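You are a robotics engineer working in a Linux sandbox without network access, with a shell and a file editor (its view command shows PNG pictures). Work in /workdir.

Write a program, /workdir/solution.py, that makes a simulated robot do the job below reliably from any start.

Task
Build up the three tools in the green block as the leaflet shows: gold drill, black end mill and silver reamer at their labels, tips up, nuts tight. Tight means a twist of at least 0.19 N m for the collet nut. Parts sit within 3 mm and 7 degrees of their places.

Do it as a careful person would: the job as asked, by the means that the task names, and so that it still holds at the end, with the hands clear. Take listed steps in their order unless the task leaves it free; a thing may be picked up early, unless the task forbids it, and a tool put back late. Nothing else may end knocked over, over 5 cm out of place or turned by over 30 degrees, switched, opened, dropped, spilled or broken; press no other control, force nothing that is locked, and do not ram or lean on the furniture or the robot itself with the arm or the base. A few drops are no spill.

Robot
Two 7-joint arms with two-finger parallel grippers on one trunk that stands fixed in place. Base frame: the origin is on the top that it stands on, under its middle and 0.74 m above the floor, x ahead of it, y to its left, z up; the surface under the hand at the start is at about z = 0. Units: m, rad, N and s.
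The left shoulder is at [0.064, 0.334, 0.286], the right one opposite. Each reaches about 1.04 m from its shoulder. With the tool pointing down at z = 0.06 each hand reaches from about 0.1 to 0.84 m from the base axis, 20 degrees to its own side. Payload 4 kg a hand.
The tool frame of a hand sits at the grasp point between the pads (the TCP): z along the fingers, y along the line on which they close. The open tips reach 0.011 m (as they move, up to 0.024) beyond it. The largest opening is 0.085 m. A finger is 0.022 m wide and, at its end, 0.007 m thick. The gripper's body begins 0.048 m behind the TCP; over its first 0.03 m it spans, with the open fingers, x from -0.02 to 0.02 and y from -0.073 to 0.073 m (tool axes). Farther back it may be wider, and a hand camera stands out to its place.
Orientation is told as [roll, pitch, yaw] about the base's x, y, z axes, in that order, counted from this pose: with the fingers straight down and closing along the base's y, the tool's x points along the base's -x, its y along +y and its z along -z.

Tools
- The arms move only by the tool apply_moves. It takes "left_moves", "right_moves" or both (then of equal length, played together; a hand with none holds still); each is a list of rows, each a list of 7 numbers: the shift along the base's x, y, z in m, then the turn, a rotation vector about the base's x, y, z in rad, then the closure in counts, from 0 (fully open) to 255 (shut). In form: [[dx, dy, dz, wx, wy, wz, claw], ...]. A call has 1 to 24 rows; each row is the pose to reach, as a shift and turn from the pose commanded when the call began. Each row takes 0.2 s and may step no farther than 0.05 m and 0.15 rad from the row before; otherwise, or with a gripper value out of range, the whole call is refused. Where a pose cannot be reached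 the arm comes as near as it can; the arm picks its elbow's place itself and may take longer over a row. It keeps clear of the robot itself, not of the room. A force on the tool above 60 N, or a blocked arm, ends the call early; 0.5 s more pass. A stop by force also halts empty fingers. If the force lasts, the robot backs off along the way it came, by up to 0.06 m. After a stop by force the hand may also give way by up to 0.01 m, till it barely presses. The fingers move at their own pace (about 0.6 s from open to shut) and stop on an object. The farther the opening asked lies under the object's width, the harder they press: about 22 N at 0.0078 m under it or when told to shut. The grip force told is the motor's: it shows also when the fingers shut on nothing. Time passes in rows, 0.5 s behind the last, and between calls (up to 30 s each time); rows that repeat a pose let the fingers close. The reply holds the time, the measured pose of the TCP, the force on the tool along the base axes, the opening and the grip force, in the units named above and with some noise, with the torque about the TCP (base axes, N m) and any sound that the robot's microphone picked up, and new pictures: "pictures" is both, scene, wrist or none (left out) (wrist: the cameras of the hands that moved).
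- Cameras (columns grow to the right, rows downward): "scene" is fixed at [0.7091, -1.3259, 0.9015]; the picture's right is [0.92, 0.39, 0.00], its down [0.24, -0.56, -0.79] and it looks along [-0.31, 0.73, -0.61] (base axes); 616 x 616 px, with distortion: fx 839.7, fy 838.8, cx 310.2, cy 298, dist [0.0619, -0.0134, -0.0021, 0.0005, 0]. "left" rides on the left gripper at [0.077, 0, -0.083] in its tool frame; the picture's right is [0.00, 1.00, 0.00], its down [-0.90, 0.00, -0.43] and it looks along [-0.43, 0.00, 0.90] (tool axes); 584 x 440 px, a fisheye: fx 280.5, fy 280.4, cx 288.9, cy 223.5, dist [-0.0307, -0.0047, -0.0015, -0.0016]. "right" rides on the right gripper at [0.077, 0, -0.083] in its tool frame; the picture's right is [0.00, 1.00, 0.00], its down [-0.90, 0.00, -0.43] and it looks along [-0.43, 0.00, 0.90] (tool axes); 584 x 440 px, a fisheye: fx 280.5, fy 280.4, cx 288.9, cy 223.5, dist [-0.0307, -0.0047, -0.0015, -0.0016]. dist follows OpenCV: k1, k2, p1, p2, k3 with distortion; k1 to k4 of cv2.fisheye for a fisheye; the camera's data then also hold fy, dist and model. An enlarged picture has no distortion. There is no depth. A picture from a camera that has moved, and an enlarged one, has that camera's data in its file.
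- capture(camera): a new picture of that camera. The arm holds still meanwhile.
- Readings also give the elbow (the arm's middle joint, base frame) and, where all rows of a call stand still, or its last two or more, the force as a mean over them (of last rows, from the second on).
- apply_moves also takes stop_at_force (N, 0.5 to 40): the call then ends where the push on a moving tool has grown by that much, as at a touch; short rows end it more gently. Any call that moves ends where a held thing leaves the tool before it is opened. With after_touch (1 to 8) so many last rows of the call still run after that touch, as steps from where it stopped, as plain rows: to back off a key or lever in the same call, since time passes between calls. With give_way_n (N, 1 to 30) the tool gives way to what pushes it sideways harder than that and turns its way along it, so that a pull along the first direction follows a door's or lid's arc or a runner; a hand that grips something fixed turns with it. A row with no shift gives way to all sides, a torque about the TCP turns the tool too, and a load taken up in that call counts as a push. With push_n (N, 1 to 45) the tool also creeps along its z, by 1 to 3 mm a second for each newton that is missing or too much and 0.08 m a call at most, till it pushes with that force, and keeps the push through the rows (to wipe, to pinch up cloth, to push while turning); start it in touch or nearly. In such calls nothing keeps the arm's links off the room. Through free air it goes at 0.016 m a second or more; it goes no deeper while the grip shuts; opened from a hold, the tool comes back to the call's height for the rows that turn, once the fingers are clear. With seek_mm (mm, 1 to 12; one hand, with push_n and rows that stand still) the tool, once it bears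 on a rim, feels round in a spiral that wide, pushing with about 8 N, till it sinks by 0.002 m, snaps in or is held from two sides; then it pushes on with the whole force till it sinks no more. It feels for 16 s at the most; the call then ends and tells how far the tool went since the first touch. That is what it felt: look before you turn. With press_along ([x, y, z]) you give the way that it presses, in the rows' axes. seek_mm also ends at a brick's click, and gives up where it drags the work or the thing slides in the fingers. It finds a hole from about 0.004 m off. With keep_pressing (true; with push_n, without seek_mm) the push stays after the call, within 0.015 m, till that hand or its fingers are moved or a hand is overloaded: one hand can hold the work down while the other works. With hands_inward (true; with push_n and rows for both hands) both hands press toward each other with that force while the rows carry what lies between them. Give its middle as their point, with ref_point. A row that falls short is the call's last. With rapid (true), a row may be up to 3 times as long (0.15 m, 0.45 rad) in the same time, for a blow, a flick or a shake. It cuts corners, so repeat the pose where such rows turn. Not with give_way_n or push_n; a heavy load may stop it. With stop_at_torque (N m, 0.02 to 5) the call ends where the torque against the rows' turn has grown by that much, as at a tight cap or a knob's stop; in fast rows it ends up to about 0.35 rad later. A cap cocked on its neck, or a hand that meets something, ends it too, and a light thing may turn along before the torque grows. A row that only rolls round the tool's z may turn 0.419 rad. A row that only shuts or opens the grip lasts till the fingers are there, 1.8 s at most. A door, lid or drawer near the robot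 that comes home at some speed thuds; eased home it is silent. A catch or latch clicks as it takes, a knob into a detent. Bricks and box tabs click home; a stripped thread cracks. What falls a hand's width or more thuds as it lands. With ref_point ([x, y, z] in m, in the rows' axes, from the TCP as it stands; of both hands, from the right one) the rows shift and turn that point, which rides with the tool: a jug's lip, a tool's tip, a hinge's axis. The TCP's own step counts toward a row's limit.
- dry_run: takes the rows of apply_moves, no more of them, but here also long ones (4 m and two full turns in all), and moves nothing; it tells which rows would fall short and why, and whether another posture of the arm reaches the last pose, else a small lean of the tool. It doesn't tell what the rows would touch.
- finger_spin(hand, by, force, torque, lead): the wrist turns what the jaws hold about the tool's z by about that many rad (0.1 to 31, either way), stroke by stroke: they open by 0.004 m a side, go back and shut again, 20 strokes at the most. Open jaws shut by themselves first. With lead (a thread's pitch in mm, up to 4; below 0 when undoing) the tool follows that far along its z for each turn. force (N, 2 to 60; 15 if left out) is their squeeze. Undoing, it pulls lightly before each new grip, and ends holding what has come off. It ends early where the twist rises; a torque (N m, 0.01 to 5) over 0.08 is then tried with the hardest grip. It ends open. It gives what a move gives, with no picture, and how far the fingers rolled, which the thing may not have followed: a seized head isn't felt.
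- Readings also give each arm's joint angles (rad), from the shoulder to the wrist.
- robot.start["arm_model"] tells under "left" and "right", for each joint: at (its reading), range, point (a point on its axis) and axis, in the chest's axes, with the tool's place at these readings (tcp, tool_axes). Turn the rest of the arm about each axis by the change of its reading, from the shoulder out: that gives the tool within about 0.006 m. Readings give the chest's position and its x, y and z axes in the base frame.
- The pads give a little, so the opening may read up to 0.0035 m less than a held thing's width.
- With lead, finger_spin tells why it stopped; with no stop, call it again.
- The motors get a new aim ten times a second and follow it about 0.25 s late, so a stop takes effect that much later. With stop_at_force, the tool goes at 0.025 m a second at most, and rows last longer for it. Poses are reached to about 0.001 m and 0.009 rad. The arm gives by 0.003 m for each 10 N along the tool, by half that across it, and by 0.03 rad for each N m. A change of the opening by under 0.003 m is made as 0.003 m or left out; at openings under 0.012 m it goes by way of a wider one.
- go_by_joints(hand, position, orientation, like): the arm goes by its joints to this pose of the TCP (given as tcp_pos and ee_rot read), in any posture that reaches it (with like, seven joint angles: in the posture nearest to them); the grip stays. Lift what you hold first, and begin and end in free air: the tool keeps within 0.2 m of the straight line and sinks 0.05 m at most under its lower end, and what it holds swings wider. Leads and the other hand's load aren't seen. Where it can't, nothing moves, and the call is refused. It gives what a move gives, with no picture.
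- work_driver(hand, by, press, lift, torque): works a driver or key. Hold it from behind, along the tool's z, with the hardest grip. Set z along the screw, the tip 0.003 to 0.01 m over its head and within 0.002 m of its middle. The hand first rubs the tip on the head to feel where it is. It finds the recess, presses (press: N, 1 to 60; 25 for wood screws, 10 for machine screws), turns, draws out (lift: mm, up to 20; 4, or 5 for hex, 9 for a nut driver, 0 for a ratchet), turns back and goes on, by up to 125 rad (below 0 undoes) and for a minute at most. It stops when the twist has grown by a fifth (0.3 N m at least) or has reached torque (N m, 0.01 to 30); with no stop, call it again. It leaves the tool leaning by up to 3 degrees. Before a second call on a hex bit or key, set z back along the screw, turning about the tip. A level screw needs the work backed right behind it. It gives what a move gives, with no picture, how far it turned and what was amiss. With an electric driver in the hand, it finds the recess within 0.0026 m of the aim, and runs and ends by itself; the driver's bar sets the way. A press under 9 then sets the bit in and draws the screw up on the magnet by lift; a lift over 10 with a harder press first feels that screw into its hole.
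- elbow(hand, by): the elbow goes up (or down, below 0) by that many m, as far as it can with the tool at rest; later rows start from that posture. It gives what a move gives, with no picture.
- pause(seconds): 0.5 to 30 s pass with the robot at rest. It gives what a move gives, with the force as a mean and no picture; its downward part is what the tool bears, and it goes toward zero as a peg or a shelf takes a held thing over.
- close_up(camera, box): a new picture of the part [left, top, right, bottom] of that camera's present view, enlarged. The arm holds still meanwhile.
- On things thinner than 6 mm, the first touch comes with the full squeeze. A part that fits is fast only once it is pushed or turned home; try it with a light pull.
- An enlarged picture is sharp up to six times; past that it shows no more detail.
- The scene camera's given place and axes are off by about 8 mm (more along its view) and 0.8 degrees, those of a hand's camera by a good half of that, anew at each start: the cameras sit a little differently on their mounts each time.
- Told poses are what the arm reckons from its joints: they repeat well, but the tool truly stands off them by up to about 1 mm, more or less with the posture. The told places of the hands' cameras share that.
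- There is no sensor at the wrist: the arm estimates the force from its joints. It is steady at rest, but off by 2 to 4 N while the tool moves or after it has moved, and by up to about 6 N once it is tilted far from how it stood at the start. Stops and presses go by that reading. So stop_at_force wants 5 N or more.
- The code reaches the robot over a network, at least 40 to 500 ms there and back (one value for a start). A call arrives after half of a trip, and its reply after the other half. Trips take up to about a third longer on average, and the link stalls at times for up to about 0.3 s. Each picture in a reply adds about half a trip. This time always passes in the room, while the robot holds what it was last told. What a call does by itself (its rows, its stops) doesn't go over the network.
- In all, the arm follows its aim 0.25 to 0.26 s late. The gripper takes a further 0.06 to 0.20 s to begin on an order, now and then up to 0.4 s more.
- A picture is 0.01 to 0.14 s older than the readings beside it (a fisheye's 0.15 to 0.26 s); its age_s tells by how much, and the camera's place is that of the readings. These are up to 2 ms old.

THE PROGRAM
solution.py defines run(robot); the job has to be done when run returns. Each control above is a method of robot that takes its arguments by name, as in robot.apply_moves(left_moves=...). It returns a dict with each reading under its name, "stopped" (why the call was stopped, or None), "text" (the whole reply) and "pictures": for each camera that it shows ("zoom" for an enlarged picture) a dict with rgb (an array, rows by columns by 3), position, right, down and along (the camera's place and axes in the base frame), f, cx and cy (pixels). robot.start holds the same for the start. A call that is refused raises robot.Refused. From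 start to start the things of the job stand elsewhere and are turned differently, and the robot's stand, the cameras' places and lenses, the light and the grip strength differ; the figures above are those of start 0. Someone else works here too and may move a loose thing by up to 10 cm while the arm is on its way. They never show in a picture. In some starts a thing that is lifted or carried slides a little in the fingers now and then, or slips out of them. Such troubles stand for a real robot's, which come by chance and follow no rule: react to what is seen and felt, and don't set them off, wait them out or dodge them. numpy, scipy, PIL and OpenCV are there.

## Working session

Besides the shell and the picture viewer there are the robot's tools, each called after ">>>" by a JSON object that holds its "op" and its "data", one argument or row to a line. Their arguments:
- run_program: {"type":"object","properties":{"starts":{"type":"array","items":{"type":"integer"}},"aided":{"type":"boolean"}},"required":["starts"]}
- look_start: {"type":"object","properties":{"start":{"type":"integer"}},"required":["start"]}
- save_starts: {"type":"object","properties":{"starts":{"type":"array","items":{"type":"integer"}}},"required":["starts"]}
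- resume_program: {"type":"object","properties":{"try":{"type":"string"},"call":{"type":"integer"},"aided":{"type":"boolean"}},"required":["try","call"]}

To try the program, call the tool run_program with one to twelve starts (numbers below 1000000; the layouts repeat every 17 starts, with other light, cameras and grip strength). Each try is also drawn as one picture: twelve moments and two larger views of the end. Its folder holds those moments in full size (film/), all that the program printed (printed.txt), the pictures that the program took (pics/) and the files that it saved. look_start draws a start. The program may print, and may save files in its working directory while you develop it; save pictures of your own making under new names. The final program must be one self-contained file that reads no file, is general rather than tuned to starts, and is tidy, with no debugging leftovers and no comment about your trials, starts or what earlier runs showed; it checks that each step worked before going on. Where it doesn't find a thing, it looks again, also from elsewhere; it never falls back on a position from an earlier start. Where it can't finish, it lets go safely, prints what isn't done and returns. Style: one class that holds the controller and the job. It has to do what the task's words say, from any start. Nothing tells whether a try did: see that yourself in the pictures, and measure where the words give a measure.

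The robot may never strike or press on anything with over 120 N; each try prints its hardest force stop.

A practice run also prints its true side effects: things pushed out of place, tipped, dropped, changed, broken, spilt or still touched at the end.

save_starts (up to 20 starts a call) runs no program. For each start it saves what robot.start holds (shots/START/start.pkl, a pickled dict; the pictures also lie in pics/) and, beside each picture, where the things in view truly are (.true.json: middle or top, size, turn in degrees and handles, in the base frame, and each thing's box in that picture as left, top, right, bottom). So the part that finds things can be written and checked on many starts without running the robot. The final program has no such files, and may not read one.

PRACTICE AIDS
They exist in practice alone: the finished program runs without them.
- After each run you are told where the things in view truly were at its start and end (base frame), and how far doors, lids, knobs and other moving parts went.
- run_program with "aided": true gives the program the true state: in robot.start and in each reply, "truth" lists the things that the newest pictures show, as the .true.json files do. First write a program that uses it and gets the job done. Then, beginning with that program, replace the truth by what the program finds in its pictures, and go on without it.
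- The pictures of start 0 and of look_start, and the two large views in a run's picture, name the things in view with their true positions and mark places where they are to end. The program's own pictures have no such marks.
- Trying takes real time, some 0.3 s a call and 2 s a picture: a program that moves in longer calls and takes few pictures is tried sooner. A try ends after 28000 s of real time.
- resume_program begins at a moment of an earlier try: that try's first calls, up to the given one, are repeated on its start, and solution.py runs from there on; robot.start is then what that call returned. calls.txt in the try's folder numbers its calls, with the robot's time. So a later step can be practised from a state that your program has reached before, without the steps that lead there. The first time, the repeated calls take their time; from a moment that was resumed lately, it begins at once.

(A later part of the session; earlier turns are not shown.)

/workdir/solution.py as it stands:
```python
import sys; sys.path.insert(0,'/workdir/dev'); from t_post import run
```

```bash
cd /workdir; ls; ls dev dev/parts; cat build.sh 2>/dev/null || cat dev/build.sh; cat dev/cfg.py; wc -l dev/parts/*
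```

```text
build.sh
dev
mont.py
pics
runs
shots
show.sh
solution.py
start0
dev:
__pycache__
cal.pkl
cfg.py
common.py
ed.py
fix.pkl
lay.py
lib.py
m1.py
m2.py
m3.py
m4.py
meas.py
mock.py
o1.txt
o2.txt
p1.py
p10.py
p11.py
p12.py
p13.py
p14.py
p2.py
p3.py
p4.py
p5.py
p6.py
p7.py
p8.py
p9.py
parts
q.py
t_motion.py
t_post.py
v1.py
x0.npy

dev/parts:
a_head.py
b_geom.py
c_vision.py
d_find.py
e_job.py
z_dev.py
#!/bin/bash
cd /workdir
if [ "$1" = final ]; then cat dev/parts/[a-e]_*.py > solution.py; else cat dev/parts/[a-e]_*.py dev/parts/z_dev.py > solution.py; fi
python3 -c "import ast;ast.parse(open('solution.py').read())" && wc -l solution.py
NOTIGHT=1; KEEP=1
   69 dev/parts/a_head.py
  138 dev/parts/b_geom.py
  265 dev/parts/c_vision.py
  151 dev/parts/d_find.py
  720 dev/parts/e_job.py
  112 dev/parts/z_dev.py
 1455 total
```

```bash
cd /workdir/dev/parts; cat a_head.py b_geom.py
```

```text
"""Builds up a drill, an end mill and a reamer in the green block: chucks, then collets, then cutters, then nuts.

The hand camera surveys the bench and is calibrated on the block's sockets. Parts are found by fitting their
outlines to the pictures. Each part is looked at before it is taken, in the hand, and once it is in its place.
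"""
from copy import copy
from functools import lru_cache
from itertools import islice, permutations
from types import SimpleNamespace

import cv2
import numpy as np
from PIL import Image, ImageDraw, ImageFont
from scipy.optimize import least_squares
from scipy.spatial.transform import Rotation

UP = np.array([0.0, 0.0, 1.0])

# The robot. A pose is [x, y, z, roll, pitch, yaw], as the robot tells it.
FINGERS_DOWN = np.diag([-1.0, 1.0, -1.0])
SHOULDERS = {"left": np.array([0.06, 0.33, 0.286]), "right": np.array([0.06, -0.33, 0.286])}
UPPER_ARM, FOREARM, WRIST_TO_TCP = 0.421, 0.3145, 0.3095
JOINT_RANGES = np.array([[-2.8, -1.0, 0.5, -1.9, 0.15, -2.85], [2.8, 2.0, 2.51, 1.9, 1.92, 2.85]])
JOINT_SWEEPS = np.array([0.5, 0.5, 0.4, 0.25, 0.35, 0.1])  # about how far each radian moves the hand
FULL_OPENING, METRES_PER_COUNT = 0.0853, 0.000336
PALM_DEPTH = 0.048
CAMERA_PLACE = np.array([0.077, 0.0, -0.083])
CLEAR_SIGHT = np.array([-0.259, 0.0, 0.966])  # from the camera, past the finger tips
TRAVEL_HEIGHT = 0.115  # above every part that stands on the bench
PLAY = 0.011  # by how much the fingers open wider than a part
MOST_LEAN = 1.25  # of a hand that takes or places a part
HEADINGS = np.radians(np.arange(0, 360, 10))

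# The fixtures. The block's x runs along its row of sockets, with the labels on the side of -y.
BLOCK, PLATE = (0.268, 0.072, 0.063), (0.29, 0.122, 0.008)
PARTS_STAND, CHUCK_STAND = (0.176, 0.204, 0.024), (0.076, 0.23, 0.056)
LEAFLET = (0.42, 0.138, 0.265)
SOCKET_PITCH, SOCKET_RADIUS, KEY_HEIGHT = 0.095, 0.0172, 0.008
LABEL_HEIGHT = 0.040
LABELS = {"drill": "T0 TWIST DRILL", "mill": "T0 END MILL", "reamer": "T0 REAMER"}
CUTTER_HOLE = 0.018
THREAD_PITCH, THREAD_LENGTH, TIGHT = 0.0015, 0.006, 0.19

# Where the survey looks from: x and y in the block's frame, x away from the arm, and the turn of the wrist.
STATIONS = [(0.42, 0.02, -110), (0.25, -0.12, -130), (0.1, 0.08, -50), (0.02, -0.02, 20), (-0.12, 0.08, 70),
            (-0.28, -0.06, 110), (-0.33, 0.1, 40)]

# The parts, all round.
#   profile: (height, radius) from the foot up and over the top face
#   rests:   (tilt, height of the middle) of the ways it can rest on a flat top
#   grip:    the height on it that the pads take; depths: how far behind the finger tips that may lie
#   seat:    the height of its foot when it is in place; rim: the top of what it is set into
KINDS = {
    "chuck": SimpleNamespace(
        profile=[(0, 0.009), (0.048, 0.0159), (0.048, 0.023), (0.064, 0.023), (0.064, 0.015), (0.084, 0.015),
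                 (0.084, 0.016), (0.098, 0.016), (0.098, 0.0125)],
        rests=[(0, 0.049), (1.274, 0.0218), (1.571, 0.023)], grip=0.091, depths=(0.02, 0.012, 0.006),
        seat=0.014, rim=0.061),
    "collet": SimpleNamespace(
        profile=[(0, 0.009), (0.027, 0.0125), (0.0305, 0.0125), (0.0305, 0.0087), (0.035, 0.0087), (0.035, 0.0055)],
        rests=[(0, 0.0175), (1.44, 0.0111)], grip=0.0285, depths=(0.008, 0.005, 0.002), seat=0.088, rim=0.112),
    "nut": SimpleNamespace(
        profile=[(0, 0.021), (0.022, 0.021), (0.022, 0.0098)],
        rests=[(0, 0.011)], grip=0.014, depths=(0.011, 0.007, 0.003), seat=0.108, rim=0.078),
    **{name: SimpleNamespace(
        profile=[(0, 0.005), (length, 0.005)],
        rests=[(0, length / 2 - CUTTER_HOLE)], grip=0.056, depths=(0.01, 0.004), seat=0.088, rim=0.123)
       for name, length in (("drill", 0.076), ("mill", 0.070), ("reamer", 0.080))},
}


# ---------------------------------------------------------------- geometry

def unit(v):
    return v / (np.linalg.norm(v, axis=-1, keepdims=True) + 1e-12)


def wrap(angle, period=2 * np.pi):
    return (angle + period / 2) % period - period / 2


def grid(*values):
    """Every combination of the values, one to a row."""
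    return np.stack(np.meshgrid(*values, indexing="ij"), -1).reshape(-1, len(values))


def about_z(angle):
    return Rotation.from_rotvec(np.multiply.outer(angle, UP)).as_matrix()


def about_y(angle):
    return Rotation.from_rotvec(np.multiply.outer(angle, [0, 1, 0])).as_matrix()


def frame_along(axis, towards=(0.6, 0.8, 1e-3)):
    """Axes, as columns, with z along the axis and x as near to the other direction as can be."""
    y = unit(np.cross(axis, towards) + 1e-9)
    return np.stack([np.cross(y, axis), y, np.broadcast_to(axis, y.shape)], -1)


def on_bench(place, points):
    """Takes points from the frame of a fixture that stands at [x, y, yaw] into the base frame."""
    return np.asarray(points) @ about_z(place[2]).T + place * [1, 1, 0]


def tool_axes(poses):
    return Rotation.from_euler("xyz", np.asarray(poses)[..., 3:]).as_matrix() @ FINGERS_DOWN


def poses_holding(point, target, angles):
    """Poses with these [roll, pitch, yaw] that bring a point of the tool frame onto the target."""
    poses = np.concatenate([np.zeros_like(angles), angles], -1)
    poses[..., :3] = target - (tool_axes(poses) @ np.asarray(point)[..., None])[..., 0]
    return poses


def raised(poses, height):
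    return poses + np.multiply.outer(height, [0, 0, 1, 0, 0, 0])


def tip_reach(opening):
    """How far the finger tips stand beyond the TCP: the fingers swing on links."""
    return np.sqrt(0.0572 ** 2 - (opening / 2 - 0.005) ** 2) - 0.033


def hand_spheres(opening):
    """Rows of [x, y, z, radius] in the tool frame that fill the gripper, its camera and the wrist."""
    y, z = opening / 2, tip_reach(opening)
    finger = [(x, y + dy, z - 0.001, 0.001) for x in (-0.010, 0.010) for dy in (0.001, 0.006)]
    finger += [(x, y + 0.004, z - dz, 0.0045) for x in (-0.007, 0, 0.007) for dz in (0.0045, 0.013)]
    finger += [(x, y + 0.007, z - dz, 0.008) for x in (-0.004, 0.004) for dz in (0.023, 0.034)]
    knuckle = np.array([(0, y + 0.014, z - 0.051, 0.018), (0, 0.046 + 0.3 * y, -0.075, 0.019)])
    finger = np.vstack([finger, knuckle, knuckle.mean(0)])
    body = [(0, -0.016, -0.076, 0.028), (0, 0.016, -0.076, 0.028), (-0.038, 0, -0.1, 0.022),
            (0.081, 0, -0.099, 0.022), (0.052, 0, -0.11, 0.02), (0, 0, -0.11, 0.041), (0, 0, -0.14, 0.043)]
    body += [(0.055, side, -0.151, 0.025) for side in (-0.027, 0, 0.027)]
    body += [(0, 0, -back, 0.048) for back in (0.175, 0.21, 0.245, 0.28, 0.315)]
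    return np.vstack([finger, finger * [1, -1, 1, 1], body])


def sphere_centres(spheres, poses):
    return poses[..., None, :3] + spheres[:, :3] @ np.swapaxes(tool_axes(poses), -1, -2)


def lowest(spheres, poses):
    return (sphere_centres(spheres, poses)[..., 2] - spheres[:, 3]).min(-1)


def box(centre, axes, size):
    """Distance function of a box whose edges lie along the columns of axes."""
    def distance(points):
        beyond = np.abs((points - centre) @ axes) - np.asarray(size) / 2
        return np.linalg.norm(np.maximum(beyond, 0), axis=-1) + np.minimum(beyond.max(-1), 0)
    return distance


def slab(place, size):
    """Distance function of a box that stands on the bench at [x, y, yaw]."""
    return box(on_bench(place, size[2] / 2 * UP), about_z(place[2]), size)


def slope(place, width):
    """Distance function of the leaning leaflet, with its front edge at [x, y, yaw], and of what is behind it."""
    face = np.array(LEAFLET) * [0, 1, 1]
    axes = frame_along(unit(face), (1, 0, 0))
    return box(on_bench(place, face / 2 + 0.1 * axes[:, 1]), about_z(place[2]) @ axes,
               [width, 0.21, np.linalg.norm(face) + 0.01])


def cylinder(start, end, radius):
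    """Distance function of a cylinder with flat ends."""
    start, end = np.asarray(start, float), np.asarray(end, float)

    def distance(points):
        offset = points - (start + end) / 2
        along = offset @ unit(end - start)
        out = np.sqrt(np.maximum((offset ** 2).sum(-1) - along ** 2, 0)) - radius
        past = np.abs(along) - np.linalg.norm(end - start) / 2
        return np.hypot(np.maximum(out, 0), np.maximum(past, 0)) + np.minimum(np.maximum(out, past), 0)
    return distance


def joints_of(shoulder, poses):
    """The arm with its elbow up and its third joint at 0: the other six angles, as the left arm counts them."""
    axes = tool_axes(poses)
    x, y, z = np.moveaxis(poses[..., :3] - WRIST_TO_TCP * axes[..., 2] - shoulder, -1, 0)
    bend = np.arccos(np.clip((x * x + y * y + z * z - UPPER_ARM ** 2 - FOREARM ** 2) / (2 * UPPER_ARM * FOREARM), -1, 1))
    lean = np.arctan2(np.hypot(x, y), z) - np.arctan2(FOREARM * np.sin(bend), UPPER_ARM + FOREARM * np.cos(bend))
    bearing = np.arctan2(y, x)
    hand = np.swapaxes(about_z(bearing) @ about_y(lean + bend), -1, -2) @ axes
    return np.stack([-bearing, lean, bend, np.arctan2(hand[..., 1, 2], hand[..., 0, 2]),
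                     np.arccos(hand[..., 2, 2].clip(-1, 1)), np.arctan2(-hand[..., 2, 1], hand[..., 2, 0])], -1)


def poses_of(shoulder, joints):
    """The poses of the tool for such angles, and the places of the elbow."""
    upper_arm = about_z(-joints[..., 0]) @ about_y(joints[..., 1])
    forearm = upper_arm @ about_y(joints[..., 2])
    axes = forearm @ about_z(joints[..., 3]) @ about_y(joints[..., 4]) @ about_z(joints[..., 5] + np.pi)
    elbows = shoulder + UPPER_ARM * upper_arm[..., 2]
    places = elbows + FOREARM * forearm[..., 2] + WRIST_TO_TCP * axes[..., 2]
    return np.concatenate([places, Rotation.from_matrix(axes @ FINGERS_DOWN).as_euler("xyz")], -1), elbows


def room_of(joints):
    """How far the joints are from the ends of their working range, in about the metres that this is worth."""
    return (np.minimum(joints - JOINT_RANGES[0], JOINT_RANGES[1] - joints) * [0.3, 0.3, 0.3, 0.1, 0.1, 0.1]).min(-1)
```

```bash
cd /workdir/dev/parts; cat c_vision.py
```

```text
# ---------------------------------------------------------------- pictures

def make_view(picture, mount=np.zeros(6), hand=()):
    """A picture with its camera. What the spheres in hand cover is marked as unseen."""
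    left, _, right = np.linalg.svd([picture["right"], picture["down"], picture["along"]])
    view = SimpleNamespace(rgb=picture["rgb"], told=(np.array(picture["position"]), left @ right), edges={},
                           focal=np.array([picture["f"], picture.get("fy", picture["f"])]),
                           centre=np.array([picture["cx"], picture["cy"]]),
                           fisheye=picture["dist"] if picture.get("model") == "fisheye" else None)
    set_mount(view, mount)
    view.seen = np.ones(view.rgb.shape[:2], np.float32)
    if view.fisheye is not None:
        rows, columns = np.indices(view.seen.shape)
        view.seen[np.hypot(columns - view.centre[0], rows - view.centre[1]) > view.focal[0]] = 0
    for *centre, radius in hand:
        if (centre - view.eye) @ view.axes[2] > 1.5 * radius:
            ring = about_z(np.linspace(0, 2 * np.pi, 12))[:, 0] @ frame_along(unit(centre - view.eye)).T
            cv2.fillConvexPoly(view.seen, project(view, centre + (radius + 0.002) * ring).astype(np.int32), 0)
    return view


def set_mount(view, mount):
    """Corrects the told place of a camera by a shift and a turn in its own axes."""
    eye, axes = view.told
    view.eye, view.axes = eye + mount[:3] @ axes, Rotation.from_rotvec(mount[3:]).as_matrix() @ axes


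def project(view, points):
    local = (points - view.eye.astype(points.dtype)) @ view.axes.T.astype(points.dtype)
    if view.fisheye is None:
        scale = 1 / np.maximum(local[..., 2], 1e-3)
    else:
        off_axis = np.hypot(local[..., 0], local[..., 1]) + 1e-9
        angle = np.minimum(np.arctan2(off_axis, local[..., 2]), 1.4)
        scale = angle * np.polyval(np.array([*view.fisheye[::-1], 1], points.dtype), angle * angle) / off_axis
    return local[..., :2] * scale[..., None] * view.focal.astype(points.dtype) + view.centre.astype(points.dtype)


def read_pixels(image, pixels):
    flat = pixels.reshape(-1, 2).astype(np.float32)
    padded = np.pad(flat, ((0, -len(flat) % 1024), (0, 0))).reshape(-1, 1024, 2)
    values = cv2.remap(image, padded, None, cv2.INTER_LINEAR)
    return values.reshape(-1, *image.shape[2:])[:len(flat)].reshape(pixels.shape[:-1] + image.shape[2:])


def agreement(views, images, points):
    """The mean of the views' images at these points in space, over the views that see them."""
    total = count = 0
    for view, image in zip(views, images):
        pixels = project(view, points)
        seen = read_pixels(view.seen, pixels)
        total, count = total + seen * read_pixels(image, pixels), count + seen
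    return total / np.maximum(count, 1)


def carving(views, images, points):
    """Like agreement, but over the three views that give least, so that what is only in line with a thing fades."""
    values = [np.where(read_pixels(view.seen, pixels) > 0.99, read_pixels(image, pixels), np.nan)
              for view, image in zip(views, images) for pixels in [project(view, points)]]
    return np.nansum(np.sort(values, axis=0)[:3], axis=0) / 3


def colour_lead(view, channel):
    """From 0 to 1: how clearly one of red, green and blue leads the other two."""
    rgb = cv2.GaussianBlur(view.rgb.astype(np.float32), (0, 0), 0.7)
    lead = (rgb[..., channel] - np.delete(rgb, channel, -1).max(-1)) / (rgb[..., channel] + 10)
    return np.clip(lead / 0.25, 0, 1)


def paleness(view):
    """The logarithm of the picture's whiteness, without its thin dark print."""
    return 2 * np.log(cv2.morphologyEx(view.rgb.min(-1), cv2.MORPH_CLOSE, np.ones((7, 7))) + np.float32(20))


def edge_field(view, blur):
    """Sharp edges as vectors of twice their angle, about 1 long whatever their contrast; blur is in radians."""
    if blur not in view.edges:
        focal = view.focal[0]
        sharp = max(0.7, 0.0006 * focal)
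        image = cv2.GaussianBlur(np.log(view.rgb.astype(np.float32) + 20), (0, 0), sharp)
        image -= cv2.GaussianBlur(image, (0, 0), 4 * sharp)
        dx, dy = (cv2.Sobel(image, cv2.CV_32F, i, 1 - i, scale=sharp / 8) for i in (1, 0))
        field = np.stack([(dx * dx - dy * dy).mean(-1), 2 * (dx * dy).mean(-1)], -1)
        strength = (dx * dx + dy * dy).mean(-1)
        reach = 2 * int(2 * sharp) + 1
        field *= (view.seen / (cv2.dilate(strength, np.ones((reach, reach))) + 0.011 ** 2))[..., None]
        view.edges[blur] = cv2.GaussianBlur(field, (0, 0), blur * focal) * np.float32(np.hypot(1, blur * focal / sharp))
    return view.edges[blur]


def clutter(view):
    """How thickly the edges lie, as they do round a small part."""
    return cv2.GaussianBlur(np.linalg.norm(edge_field(view, 0.002), axis=-1), (0, 0), 0.02 * view.focal[0])


def in_sight(kind, points, sight):
    """Which points, in a thing's own frame, its body leaves open to view from this direction."""
    rays = points + np.multiply.outer(np.geomspace(0.001, 0.08, 24), np.broadcast_to(sight, points.shape))
    wall = np.interp(rays[..., 2], *np.transpose(KINDS[kind].profile), left=0, right=0)
    return ~(np.hypot(rays[..., 0], rays[..., 1]) < wall - 0.0003).any(0)


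@lru_cache(maxsize=None)
def contours(kind, hidden, count):
    """The edges that show on a thing whose lowest part is hidden, as pairs of neighbouring points: so many across
    it, then as many along it. One set for every 4 degrees between its axis and the camera, which is towards +x."""
    profile = np.array(KINDS[kind].profile)
    bends = np.diff(np.arctan2(*np.diff(profile, axis=0).T), prepend=np.inf, append=0 if kind in LABELS and NOTIP else np.inf)
    points, tangents = [], []
    for height, radius in [*profile[np.abs(bends) > 0.3], *[(hidden, np.interp(hidden, *profile.T))] * (hidden > 0)]:
        ring = about_z(np.arange(0, 2 * np.pi, 0.0005 / radius))
        points.append(ring[:, :, 0] * radius + height * UP)
        tangents.append(ring[:, :, 1])
    for low, high in zip(profile, profile[1:]):
        side = np.linspace(low, high, int((high[0] - low[0]) / 0.0005))
        for sign in (-1, 1):
            points.append(np.c_[0 * side[:, 0], sign * side[:, 1], side[:, 0]])
            tangents.append(np.tile(unit(np.array([0, sign * (high[1] - low[1]), high[0] - low[0]])), (len(side), 1)))
    points, tangents = np.vstack(points), np.vstack(tangents)
    table = []
    for angle in np.radians(np.arange(0, 181, 4)):
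        sight = np.array([np.sin(angle), 0, np.cos(angle)])
        extent = np.linalg.norm(np.cross(tangents, sight), axis=1)
        shown = extent * in_sight(kind, points, sight) * (points[:, 2] >= hidden)
        crosswise = np.abs(tangents[:, 1]) > 0.7 * extent
        lengths = [np.cumsum(shown * group + 1e-9) for group in (crosswise, ~crosswise)]
        chosen = np.hstack([np.searchsorted(run, (np.arange(count) + 0.5) / count * run[-1]) for run in lengths])
        table.append([points[chosen], points[chosen] + 0.0005 * tangents[chosen]])
    return np.array(table, np.float32)


def edge_match(view, points, onward, blur):
    """How well the picture's edges run from each point towards its onward neighbour, from -1 to 1."""
    pixels = project(view, points)
    run = project(view, onward) - pixels
    x, y = run[..., 0], run[..., 1]
    field = read_pixels(edge_field(view, blur), pixels)
    return (field[..., 0] * (y * y - x * x) - field[..., 1] * 2 * x * y) / (x * x + y * y + 1e-9)


def outline_match(kind, feet, axes, view, blur, hidden=0.0, count=64):
    """How well a thing's outline lies on the picture's edges, for each of many places and directions."""
    sight = unit(view.eye - feet - axes * length_of(kind) * 0.7)
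    steps = np.rint(np.degrees(np.arccos(np.clip((sight * axes).sum(-1), -1, 1))) / 4).astype(int)
    frames = frame_along(axes, sight).transpose(0, 2, 1).astype(np.float32)
    points = contours(kind, hidden, count)[steps] @ frames[:, None] + feet[:, None, None].astype(np.float32)
    across, along = edge_match(view, points[:, 0], points[:, 1], blur).reshape(-1, 2, count).mean(-1).T
    return (across + along) / 2 - 0.3 * np.abs(across - along)


def maximise(score, spread, rounds=6, tries=160):
    """The offset with the best score, by drawing offsets ever closer round the best ones so far."""
    random = np.random.default_rng(0)
    mean, shape = np.zeros(len(spread)), np.diag(spread)
    for _ in range(rounds):
        drawn = np.vstack([mean, mean + random.standard_normal((tries, len(shape))) @ shape])
        best = drawn[np.argsort(-score(drawn))[:tries // 10]]
        mean = best[:4].mean(0)
        shape = np.linalg.qr(np.vstack([(best - mean) / np.sqrt(len(best)), 0.25 * shape]), mode="r")
    return mean


def find_block(views, level):
    """The block's [x, y, yaw], roughly, from the largest green patch; None if there is none."""
    points = grid(np.arange(-0.2, 0.9, 0.004), np.arange(-0.8, 0.8, 0.004), [BLOCK[2]]).reshape(275, 400, 3)
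    green = np.uint8(agreement(views, [colour_lead(view, 1) for view in views], points) > level)
    green = cv2.morphologyEx(cv2.morphologyEx(green, cv2.MORPH_OPEN, np.ones((2, 2))), cv2.MORPH_CLOSE, np.ones((5, 5)))
    count, labels, stats, _ = cv2.connectedComponentsWithStats(green)
    if count < 2 or stats[1:, 4].max() < 300:
        return None
    centre, size, angle = cv2.minAreaRect(np.float32(points[labels == 1 + stats[1:, 4].argmax()][:, :2]))
    yaw = np.radians(angle + 90 * (size[0] < size[1]))
    outward = centre - SHOULDERS["left" if centre[1] > 0 else "right"][:2]
    return np.array([*centre, yaw + np.pi * (about_z(yaw)[:2, 1] @ outward < 0)])


def sockets_of(block):
    return on_bench(block, [[step * SOCKET_PITCH, 0, BLOCK[2]] for step in (-1, 0, 1)])


def find_socket(view, centre, yaw, reach):
    """The pixel of a socket's middle, from the green round its steel rim, or None."""
    green = colour_lead(view, 1)
    spokes = about_z(yaw + np.radians(np.r_[40:141:5, 220:321:5]))[:, :, 0]

    def green_at(shifts, radius):
        return read_pixels(green, project(view, centre + np.c_[shifts, 0 * shifts[:, 0]][:, None] + radius * spokes))

    def contrast(shifts, band):
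        return (green_at(shifts, SOCKET_RADIUS + band) - green_at(shifts, SOCKET_RADIUS - band)).mean(-1)

    if read_pixels(view.seen, project(view, centre + SOCKET_RADIUS * spokes)).mean() < 0.85:
        return None
    shifts = grid(*[np.arange(-reach, reach, 0.0008)] * 2)
    shift = shifts[np.argmax(contrast(shifts, 0.001) + contrast(shifts, 0.003) + contrast(shifts, 0.006))]
    shift = shift + maximise(lambda more: contrast(shift + more, 0.0005), [0.0006] * 2, 4, 60)
    return project(view, centre + [*shift, 0]) if contrast(shift[None], 0.001)[0] > 0.3 else None


def calibrate(views, block, mount):
    """The block's [x, y, yaw] and the camera's mount that bring the sockets together in all views."""
    values = np.r_[block, mount]

    def misfit(values):
        sockets, errors = sockets_of(values[:3]), []
        for view, index, pixel in sightings:
            set_mount(view, values[3:])
            errors += [*(project(view, sockets[index]) - pixel) / view.focal * 300]
        return np.r_[errors, values[3:6] * 30, values[6:] * 15]

    for reach in (0.018, 0.004):
        sightings = [(view, index, pixel) for view in views for index, socket in enumerate(sockets_of(values[:3]))
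                     if (pixel := find_socket(view, socket, values[2], reach)) is not None]
        if len(sightings) < 6:
            raise RuntimeError("the block's sockets can't be made out")
        values = least_squares(misfit, values, loss="cauchy", f_scale=reach * 100, x_scale=0.001).x
        for view in views:
            set_mount(view, values[3:])
    return values[:3], values[3:]


def fit_panel(views, images, middle, across, along, guesses):
    """[x, y, yaw] and contrast of a rectangular face that is bright in the images, starting from the best guess.
    The face is given by its middle and its two half sides, in the thing's own frame."""
    t = np.linspace(-0.95, 0.95, 10)[:, None]
    sides = [(out, run) for out, run in ((across, along), (along, across)) for out in (out, -np.array(out))]
    border = np.vstack([np.add(middle, out) + t * run for out, run in sides])
    outward = np.vstack([unit(out + 0 * t) for out, _ in sides])

    def contrast(places, band):
        turned = np.stack([border - band * outward, border + band * outward])[:, None] @ about_z(-places[:, 2])
        points, total = (turned + (places * [1, 1, 0])[:, None]).astype(np.float32), 0
        for view, image in zip(views, images):
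            pixels = project(view, points)
            inside, outside = read_pixels(image, pixels)
            total = total + np.clip(inside - outside, -0.7, 0.7) * read_pixels(view.seen, pixels).min(0)
        return total.mean(-1) / len(views)

    place = guesses[np.argmax(contrast(guesses, 0.02))]
    for band in (0.012, 0.004):
        place = place + maximise(lambda more: contrast(place + more, band), [band, band, 8 * band], 4)
    return place, contrast(place[None], 0.008)[0]


def read_label(view, block, x):
    """How well each of the labels' words matches the print on the block's side at this x."""
    heights, alongs = grid(np.linspace(0.012, -0.012, 49), np.linspace(-0.043, 0.043, 173)).T
    points = on_bench(block, np.c_[x + alongs, 0 * alongs - BLOCK[1] / 2, LABEL_HEIGHT + heights])
    grey = cv2.GaussianBlur(view.rgb.mean(-1).astype(np.float32), (0, 0), 1)
    ink = cv2.morphologyEx(read_pixels(grey, project(view, points)).reshape(49, 173), cv2.MORPH_BLACKHAT, np.ones((9, 9)))
    matches = []
    for words in LABELS.values():
        sheet = Image.new("L", (900, 120))
        ImageDraw.Draw(sheet).text((10, 10), words, 255, ImageFont.load_default(70), stroke_width=2)
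        sheet = sheet.crop(sheet.getbbox())
        sheet = np.float32(sheet.resize((139, round(139 * sheet.height / sheet.width)), Image.LANCZOS))
        matches.append(cv2.matchTemplate(ink, cv2.GaussianBlur(sheet, (0, 0), 1), cv2.TM_CCOEFF_NORMED).max())
    return np.array(matches)


def best_pairing(scores):
    """For each row, a column of its own, so that the scores add up to the most."""
    return max(permutations(range(len(scores))), key=lambda columns: scores[range(len(scores)), columns].sum())
```

```bash
cd /workdir/dev/parts; cat d_find.py
```

```text
# ---------------------------------------------------------------- parts

def length_of(kind):
    return KINDS[kind].profile[-1][0]


def width_of(kind):
    """The width between the pads that hold it."""
    return 2 * np.interp(KINDS[kind].grip, *np.transpose(KINDS[kind].profile))


def make_part(kind, foot, axis=UP, hidden=0.0):
    """A round thing; hidden is the length of it that stands in a hole, slot the direction of a chuck's slots."""
    return SimpleNamespace(kind=kind, foot=np.array(foot, float), axis=np.array(axis, float), hidden=hidden,
                           slot=frame_along(axis)[:, 0], score=0.0, view=None)


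def moved(part, turn, shift):
    part = copy(part)
    part.foot, part.axis, part.slot = turn @ part.foot + shift, turn @ part.axis, turn @ part.slot
    return part


def middle_of(part):
    return part.foot + part.axis * length_of(part.kind) / 2


def grip_of(part):
    return part.foot + part.axis * KINDS[part.kind].grip


def is_lying(part):
    return bool(abs(part.axis[2]) < 0.9)


def shape_of(part):
    """Distance functions of the cylinders that a part is made of."""
    profile = KINDS[part.kind].profile
    return [cylinder(part.foot + low * part.axis, part.foot + high * part.axis, max(lower, upper))
            for (low, lower), (high, upper) in zip(profile, profile[1:]) if high > low]


def spheres_of(part):
    """Rows of [x, y, z, radius] that cover a part's surface."""
    ring = about_z(np.radians(np.arange(0, 360, 60)))[:, :, 0] @ frame_along(part.axis).T
    points = [part.foot + height * part.axis + (radius - 0.003) * ring for height, radius in KINDS[part.kind].profile]
    points = np.vstack([*points, np.linspace(part.foot, grip_of(part), 5)])
    return np.c_[points, np.full(len(points), 0.005)]


def best_views(scores, count):
    """The mean over the best few views, so that a view that is blocked does no harm."""
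    return np.sort(scores, axis=0)[-count:].mean(0)


def refine(part, views, shift, turn=(), blurs=(0.003, 0.001), weight=0.0):
    """Fits a part to the views. The rows of shift (m) and of turn (rad, about its middle) tell which ways,
    and about how far, it may be off; weight holds it back where the pictures tell little."""
    shift, turn = np.reshape(shift, (-1, 3)), np.reshape(turn, (-1, 3))
    middle, half = middle_of(part), length_of(part.kind) / 2

    def placed(offsets):
        axes = Rotation.from_rotvec(offsets[:, len(shift):] @ turn).apply(part.axis)
        return middle + offsets[:, :len(shift)] @ shift - half * axes, axes

    def match(offsets, blur):
        scores = [outline_match(part.kind, *placed(offsets), view, blur, part.hidden) for view in views]
        return best_views(scores, 3) - weight * np.log1p(offsets ** 2).sum(1)

    offset = np.zeros(len(shift) + len(turn))
    for step, blur in enumerate(blurs):
        offset = offset + maximise(lambda more: match(offset + more, blur), np.full(len(offset), 0.3 ** step),
                                   2 + len(offset), 40 * len(offset))
    feet, axes = placed(offset[None])
    fitted = copy(part)
    fitted.foot, fitted.axis, fitted.slot = feet[0], axes[0], frame_along(axes[0], part.slot)[:, 0]
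    fitted.score = match(offset[None], blurs[-1])[0] + weight * np.log1p(offset ** 2).sum()
    return fitted


def scan(kind, rest, spots, views, keep):
    """The best few separate places, over the spots, for a thing that rests in this way."""
    tilt, height = rest
    hidden = 0.0 if tilt else round(max(length_of(kind) / 2 - height, 0), 3)
    turns = np.radians(np.arange(0, 360, 15)) if tilt else [0.0]
    axes = np.repeat(about_z(turns) @ [np.sin(tilt), 0, np.cos(tilt)], len(spots), 0)
    middles = np.tile(spots, (len(turns), 1)) + height * UP
    feet = middles - axes * length_of(kind) / 2
    scores = np.zeros((len(views), len(feet)), np.float32)
    for row, view in zip(scores, views):
        shown = np.flatnonzero(read_pixels(view.seen, project(view, middles)) > 0)
        for first in range(0, len(shown), 4000):
            chunk = shown[first:first + 4000]
            row[chunk] = outline_match(kind, feet[chunk], axes[chunk], view, 0.004, hidden, 24)
    scores, found = best_views(scores, 3), []
    while len(found) < keep and scores.max(initial=0) > 0.05:
        best = scores.argmax()
        part = make_part(kind, feet[best], axes[best], hidden)
        found.append(refine(part, views, 0.002 * np.eye(3)[:2], [0.1 * UP] * bool(tilt), (0.002,)))
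        scores[(np.linalg.norm(middles - middles[best], axis=1) < 0.012) & (axes @ axes[best] > 0)] = 0
    return found


def settle(part, views):
    """Fits a part closely to the views, leaving it as it rests."""
    return refine(part, views, 0.001 * np.eye(3)[:2], [0.03 * UP] * is_lying(part), (0.002, 0.001))


def fit_in_hand(part, view, axes):
    """Where a held part really is: it may have slid between the pads, or swung about the line that joins them."""
    x, z, swing = grid(np.arange(-4, 5) * 0.002, np.arange(-4, 11) * 0.002, np.radians(np.arange(-100, 101, 5))).T
    turns = Rotation.from_rotvec(np.outer(swing, axes[:, 1]))
    feet = grip_of(part) + np.c_[x, 0 * x, z] @ axes.T + turns.apply(part.foot - grip_of(part))
    doubt = 0.02 * np.log1p(np.c_[x / 0.002, z / 0.002, swing / 0.05] ** 2).sum(1)
    scores = outline_match(part.kind, feet, turns.apply(part.axis), view, 0.005, 0.0, 32) - doubt
    fits = []
    for index in {scores.argmax(), doubt.argmin()}:
        turn = turns[index].as_matrix()
        guess = moved(part, turn, feet[index] - turn @ part.foot)
        fit = refine(guess, [view], axes.T * [[0.001], [0.0005], [0.0007]], axes.T[:2] * 0.01, weight=0.015)
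        fits.append((fit.score - doubt[index] / 2, index, fit))
    return max(fits)[-1]


def colour_of(cutter):
    """How much a cutter looks like the gold drill, the black end mill and the silver reamer."""
    view = cutter.view
    across = unit(np.cross(cutter.axis, view.eye - cutter.foot))
    heights, sides = grid(np.linspace(0.022, 0.068, 24), [-1, 1]).T
    points = cutter.foot + np.outer(heights, cutter.axis)
    body, beside = (np.median(read_pixels(view.rgb, project(view, points + np.outer(sides * out, across))), 0) + 5
                    for out in (0.002, 0.012))
    return {"drill": 2 * np.log(body[0] / body[2]), "mill": np.log(beside.sum() / body.sum()), "reamer": 0.0}


def find_slots(chuck, views):
    """The direction in which the two slots of a chuck's flange lie: their edges show, and its rims break off."""
    notch = np.array([(0.0213, -0.00875), (0.0163, -0.00875), (0.0163, 0.00875), (0.0213, 0.00875)])
    edges = [([*a, z], [*b, z]) for a, b in zip(notch, notch[1:]) for z in (0.048, 0.064)]
    edges += [([*corner, 0.048], [*corner, 0.064]) for corner in notch[::3]]
    gaps = [([0.0228, -0.007, z], [0.0228, 0.007, z]) for z in (0.048, 0.053, 0.059, 0.064)]
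    turns, frame = about_z(np.radians(np.arange(360))), frame_along(chuck.axis)
    points = np.linspace(*np.transpose(edges + gaps, (1, 0, 2)), 10)[:, None] @ turns.transpose(0, 2, 1)
    placed, score = chuck.foot + points @ frame.T, 0
    for view in views:
        match = edge_match(view, placed[:-1], placed[1:], 0.002)
        match *= in_sight("chuck", points[1:], unit(view.eye - middle_of(chuck)) @ frame)
        score = score + match.mean(0) @ np.r_[np.ones(len(edges)), -np.ones(len(gaps))]
    return frame @ turns[score.reshape(2, 180).sum(0).argmax(), :, 0]
```

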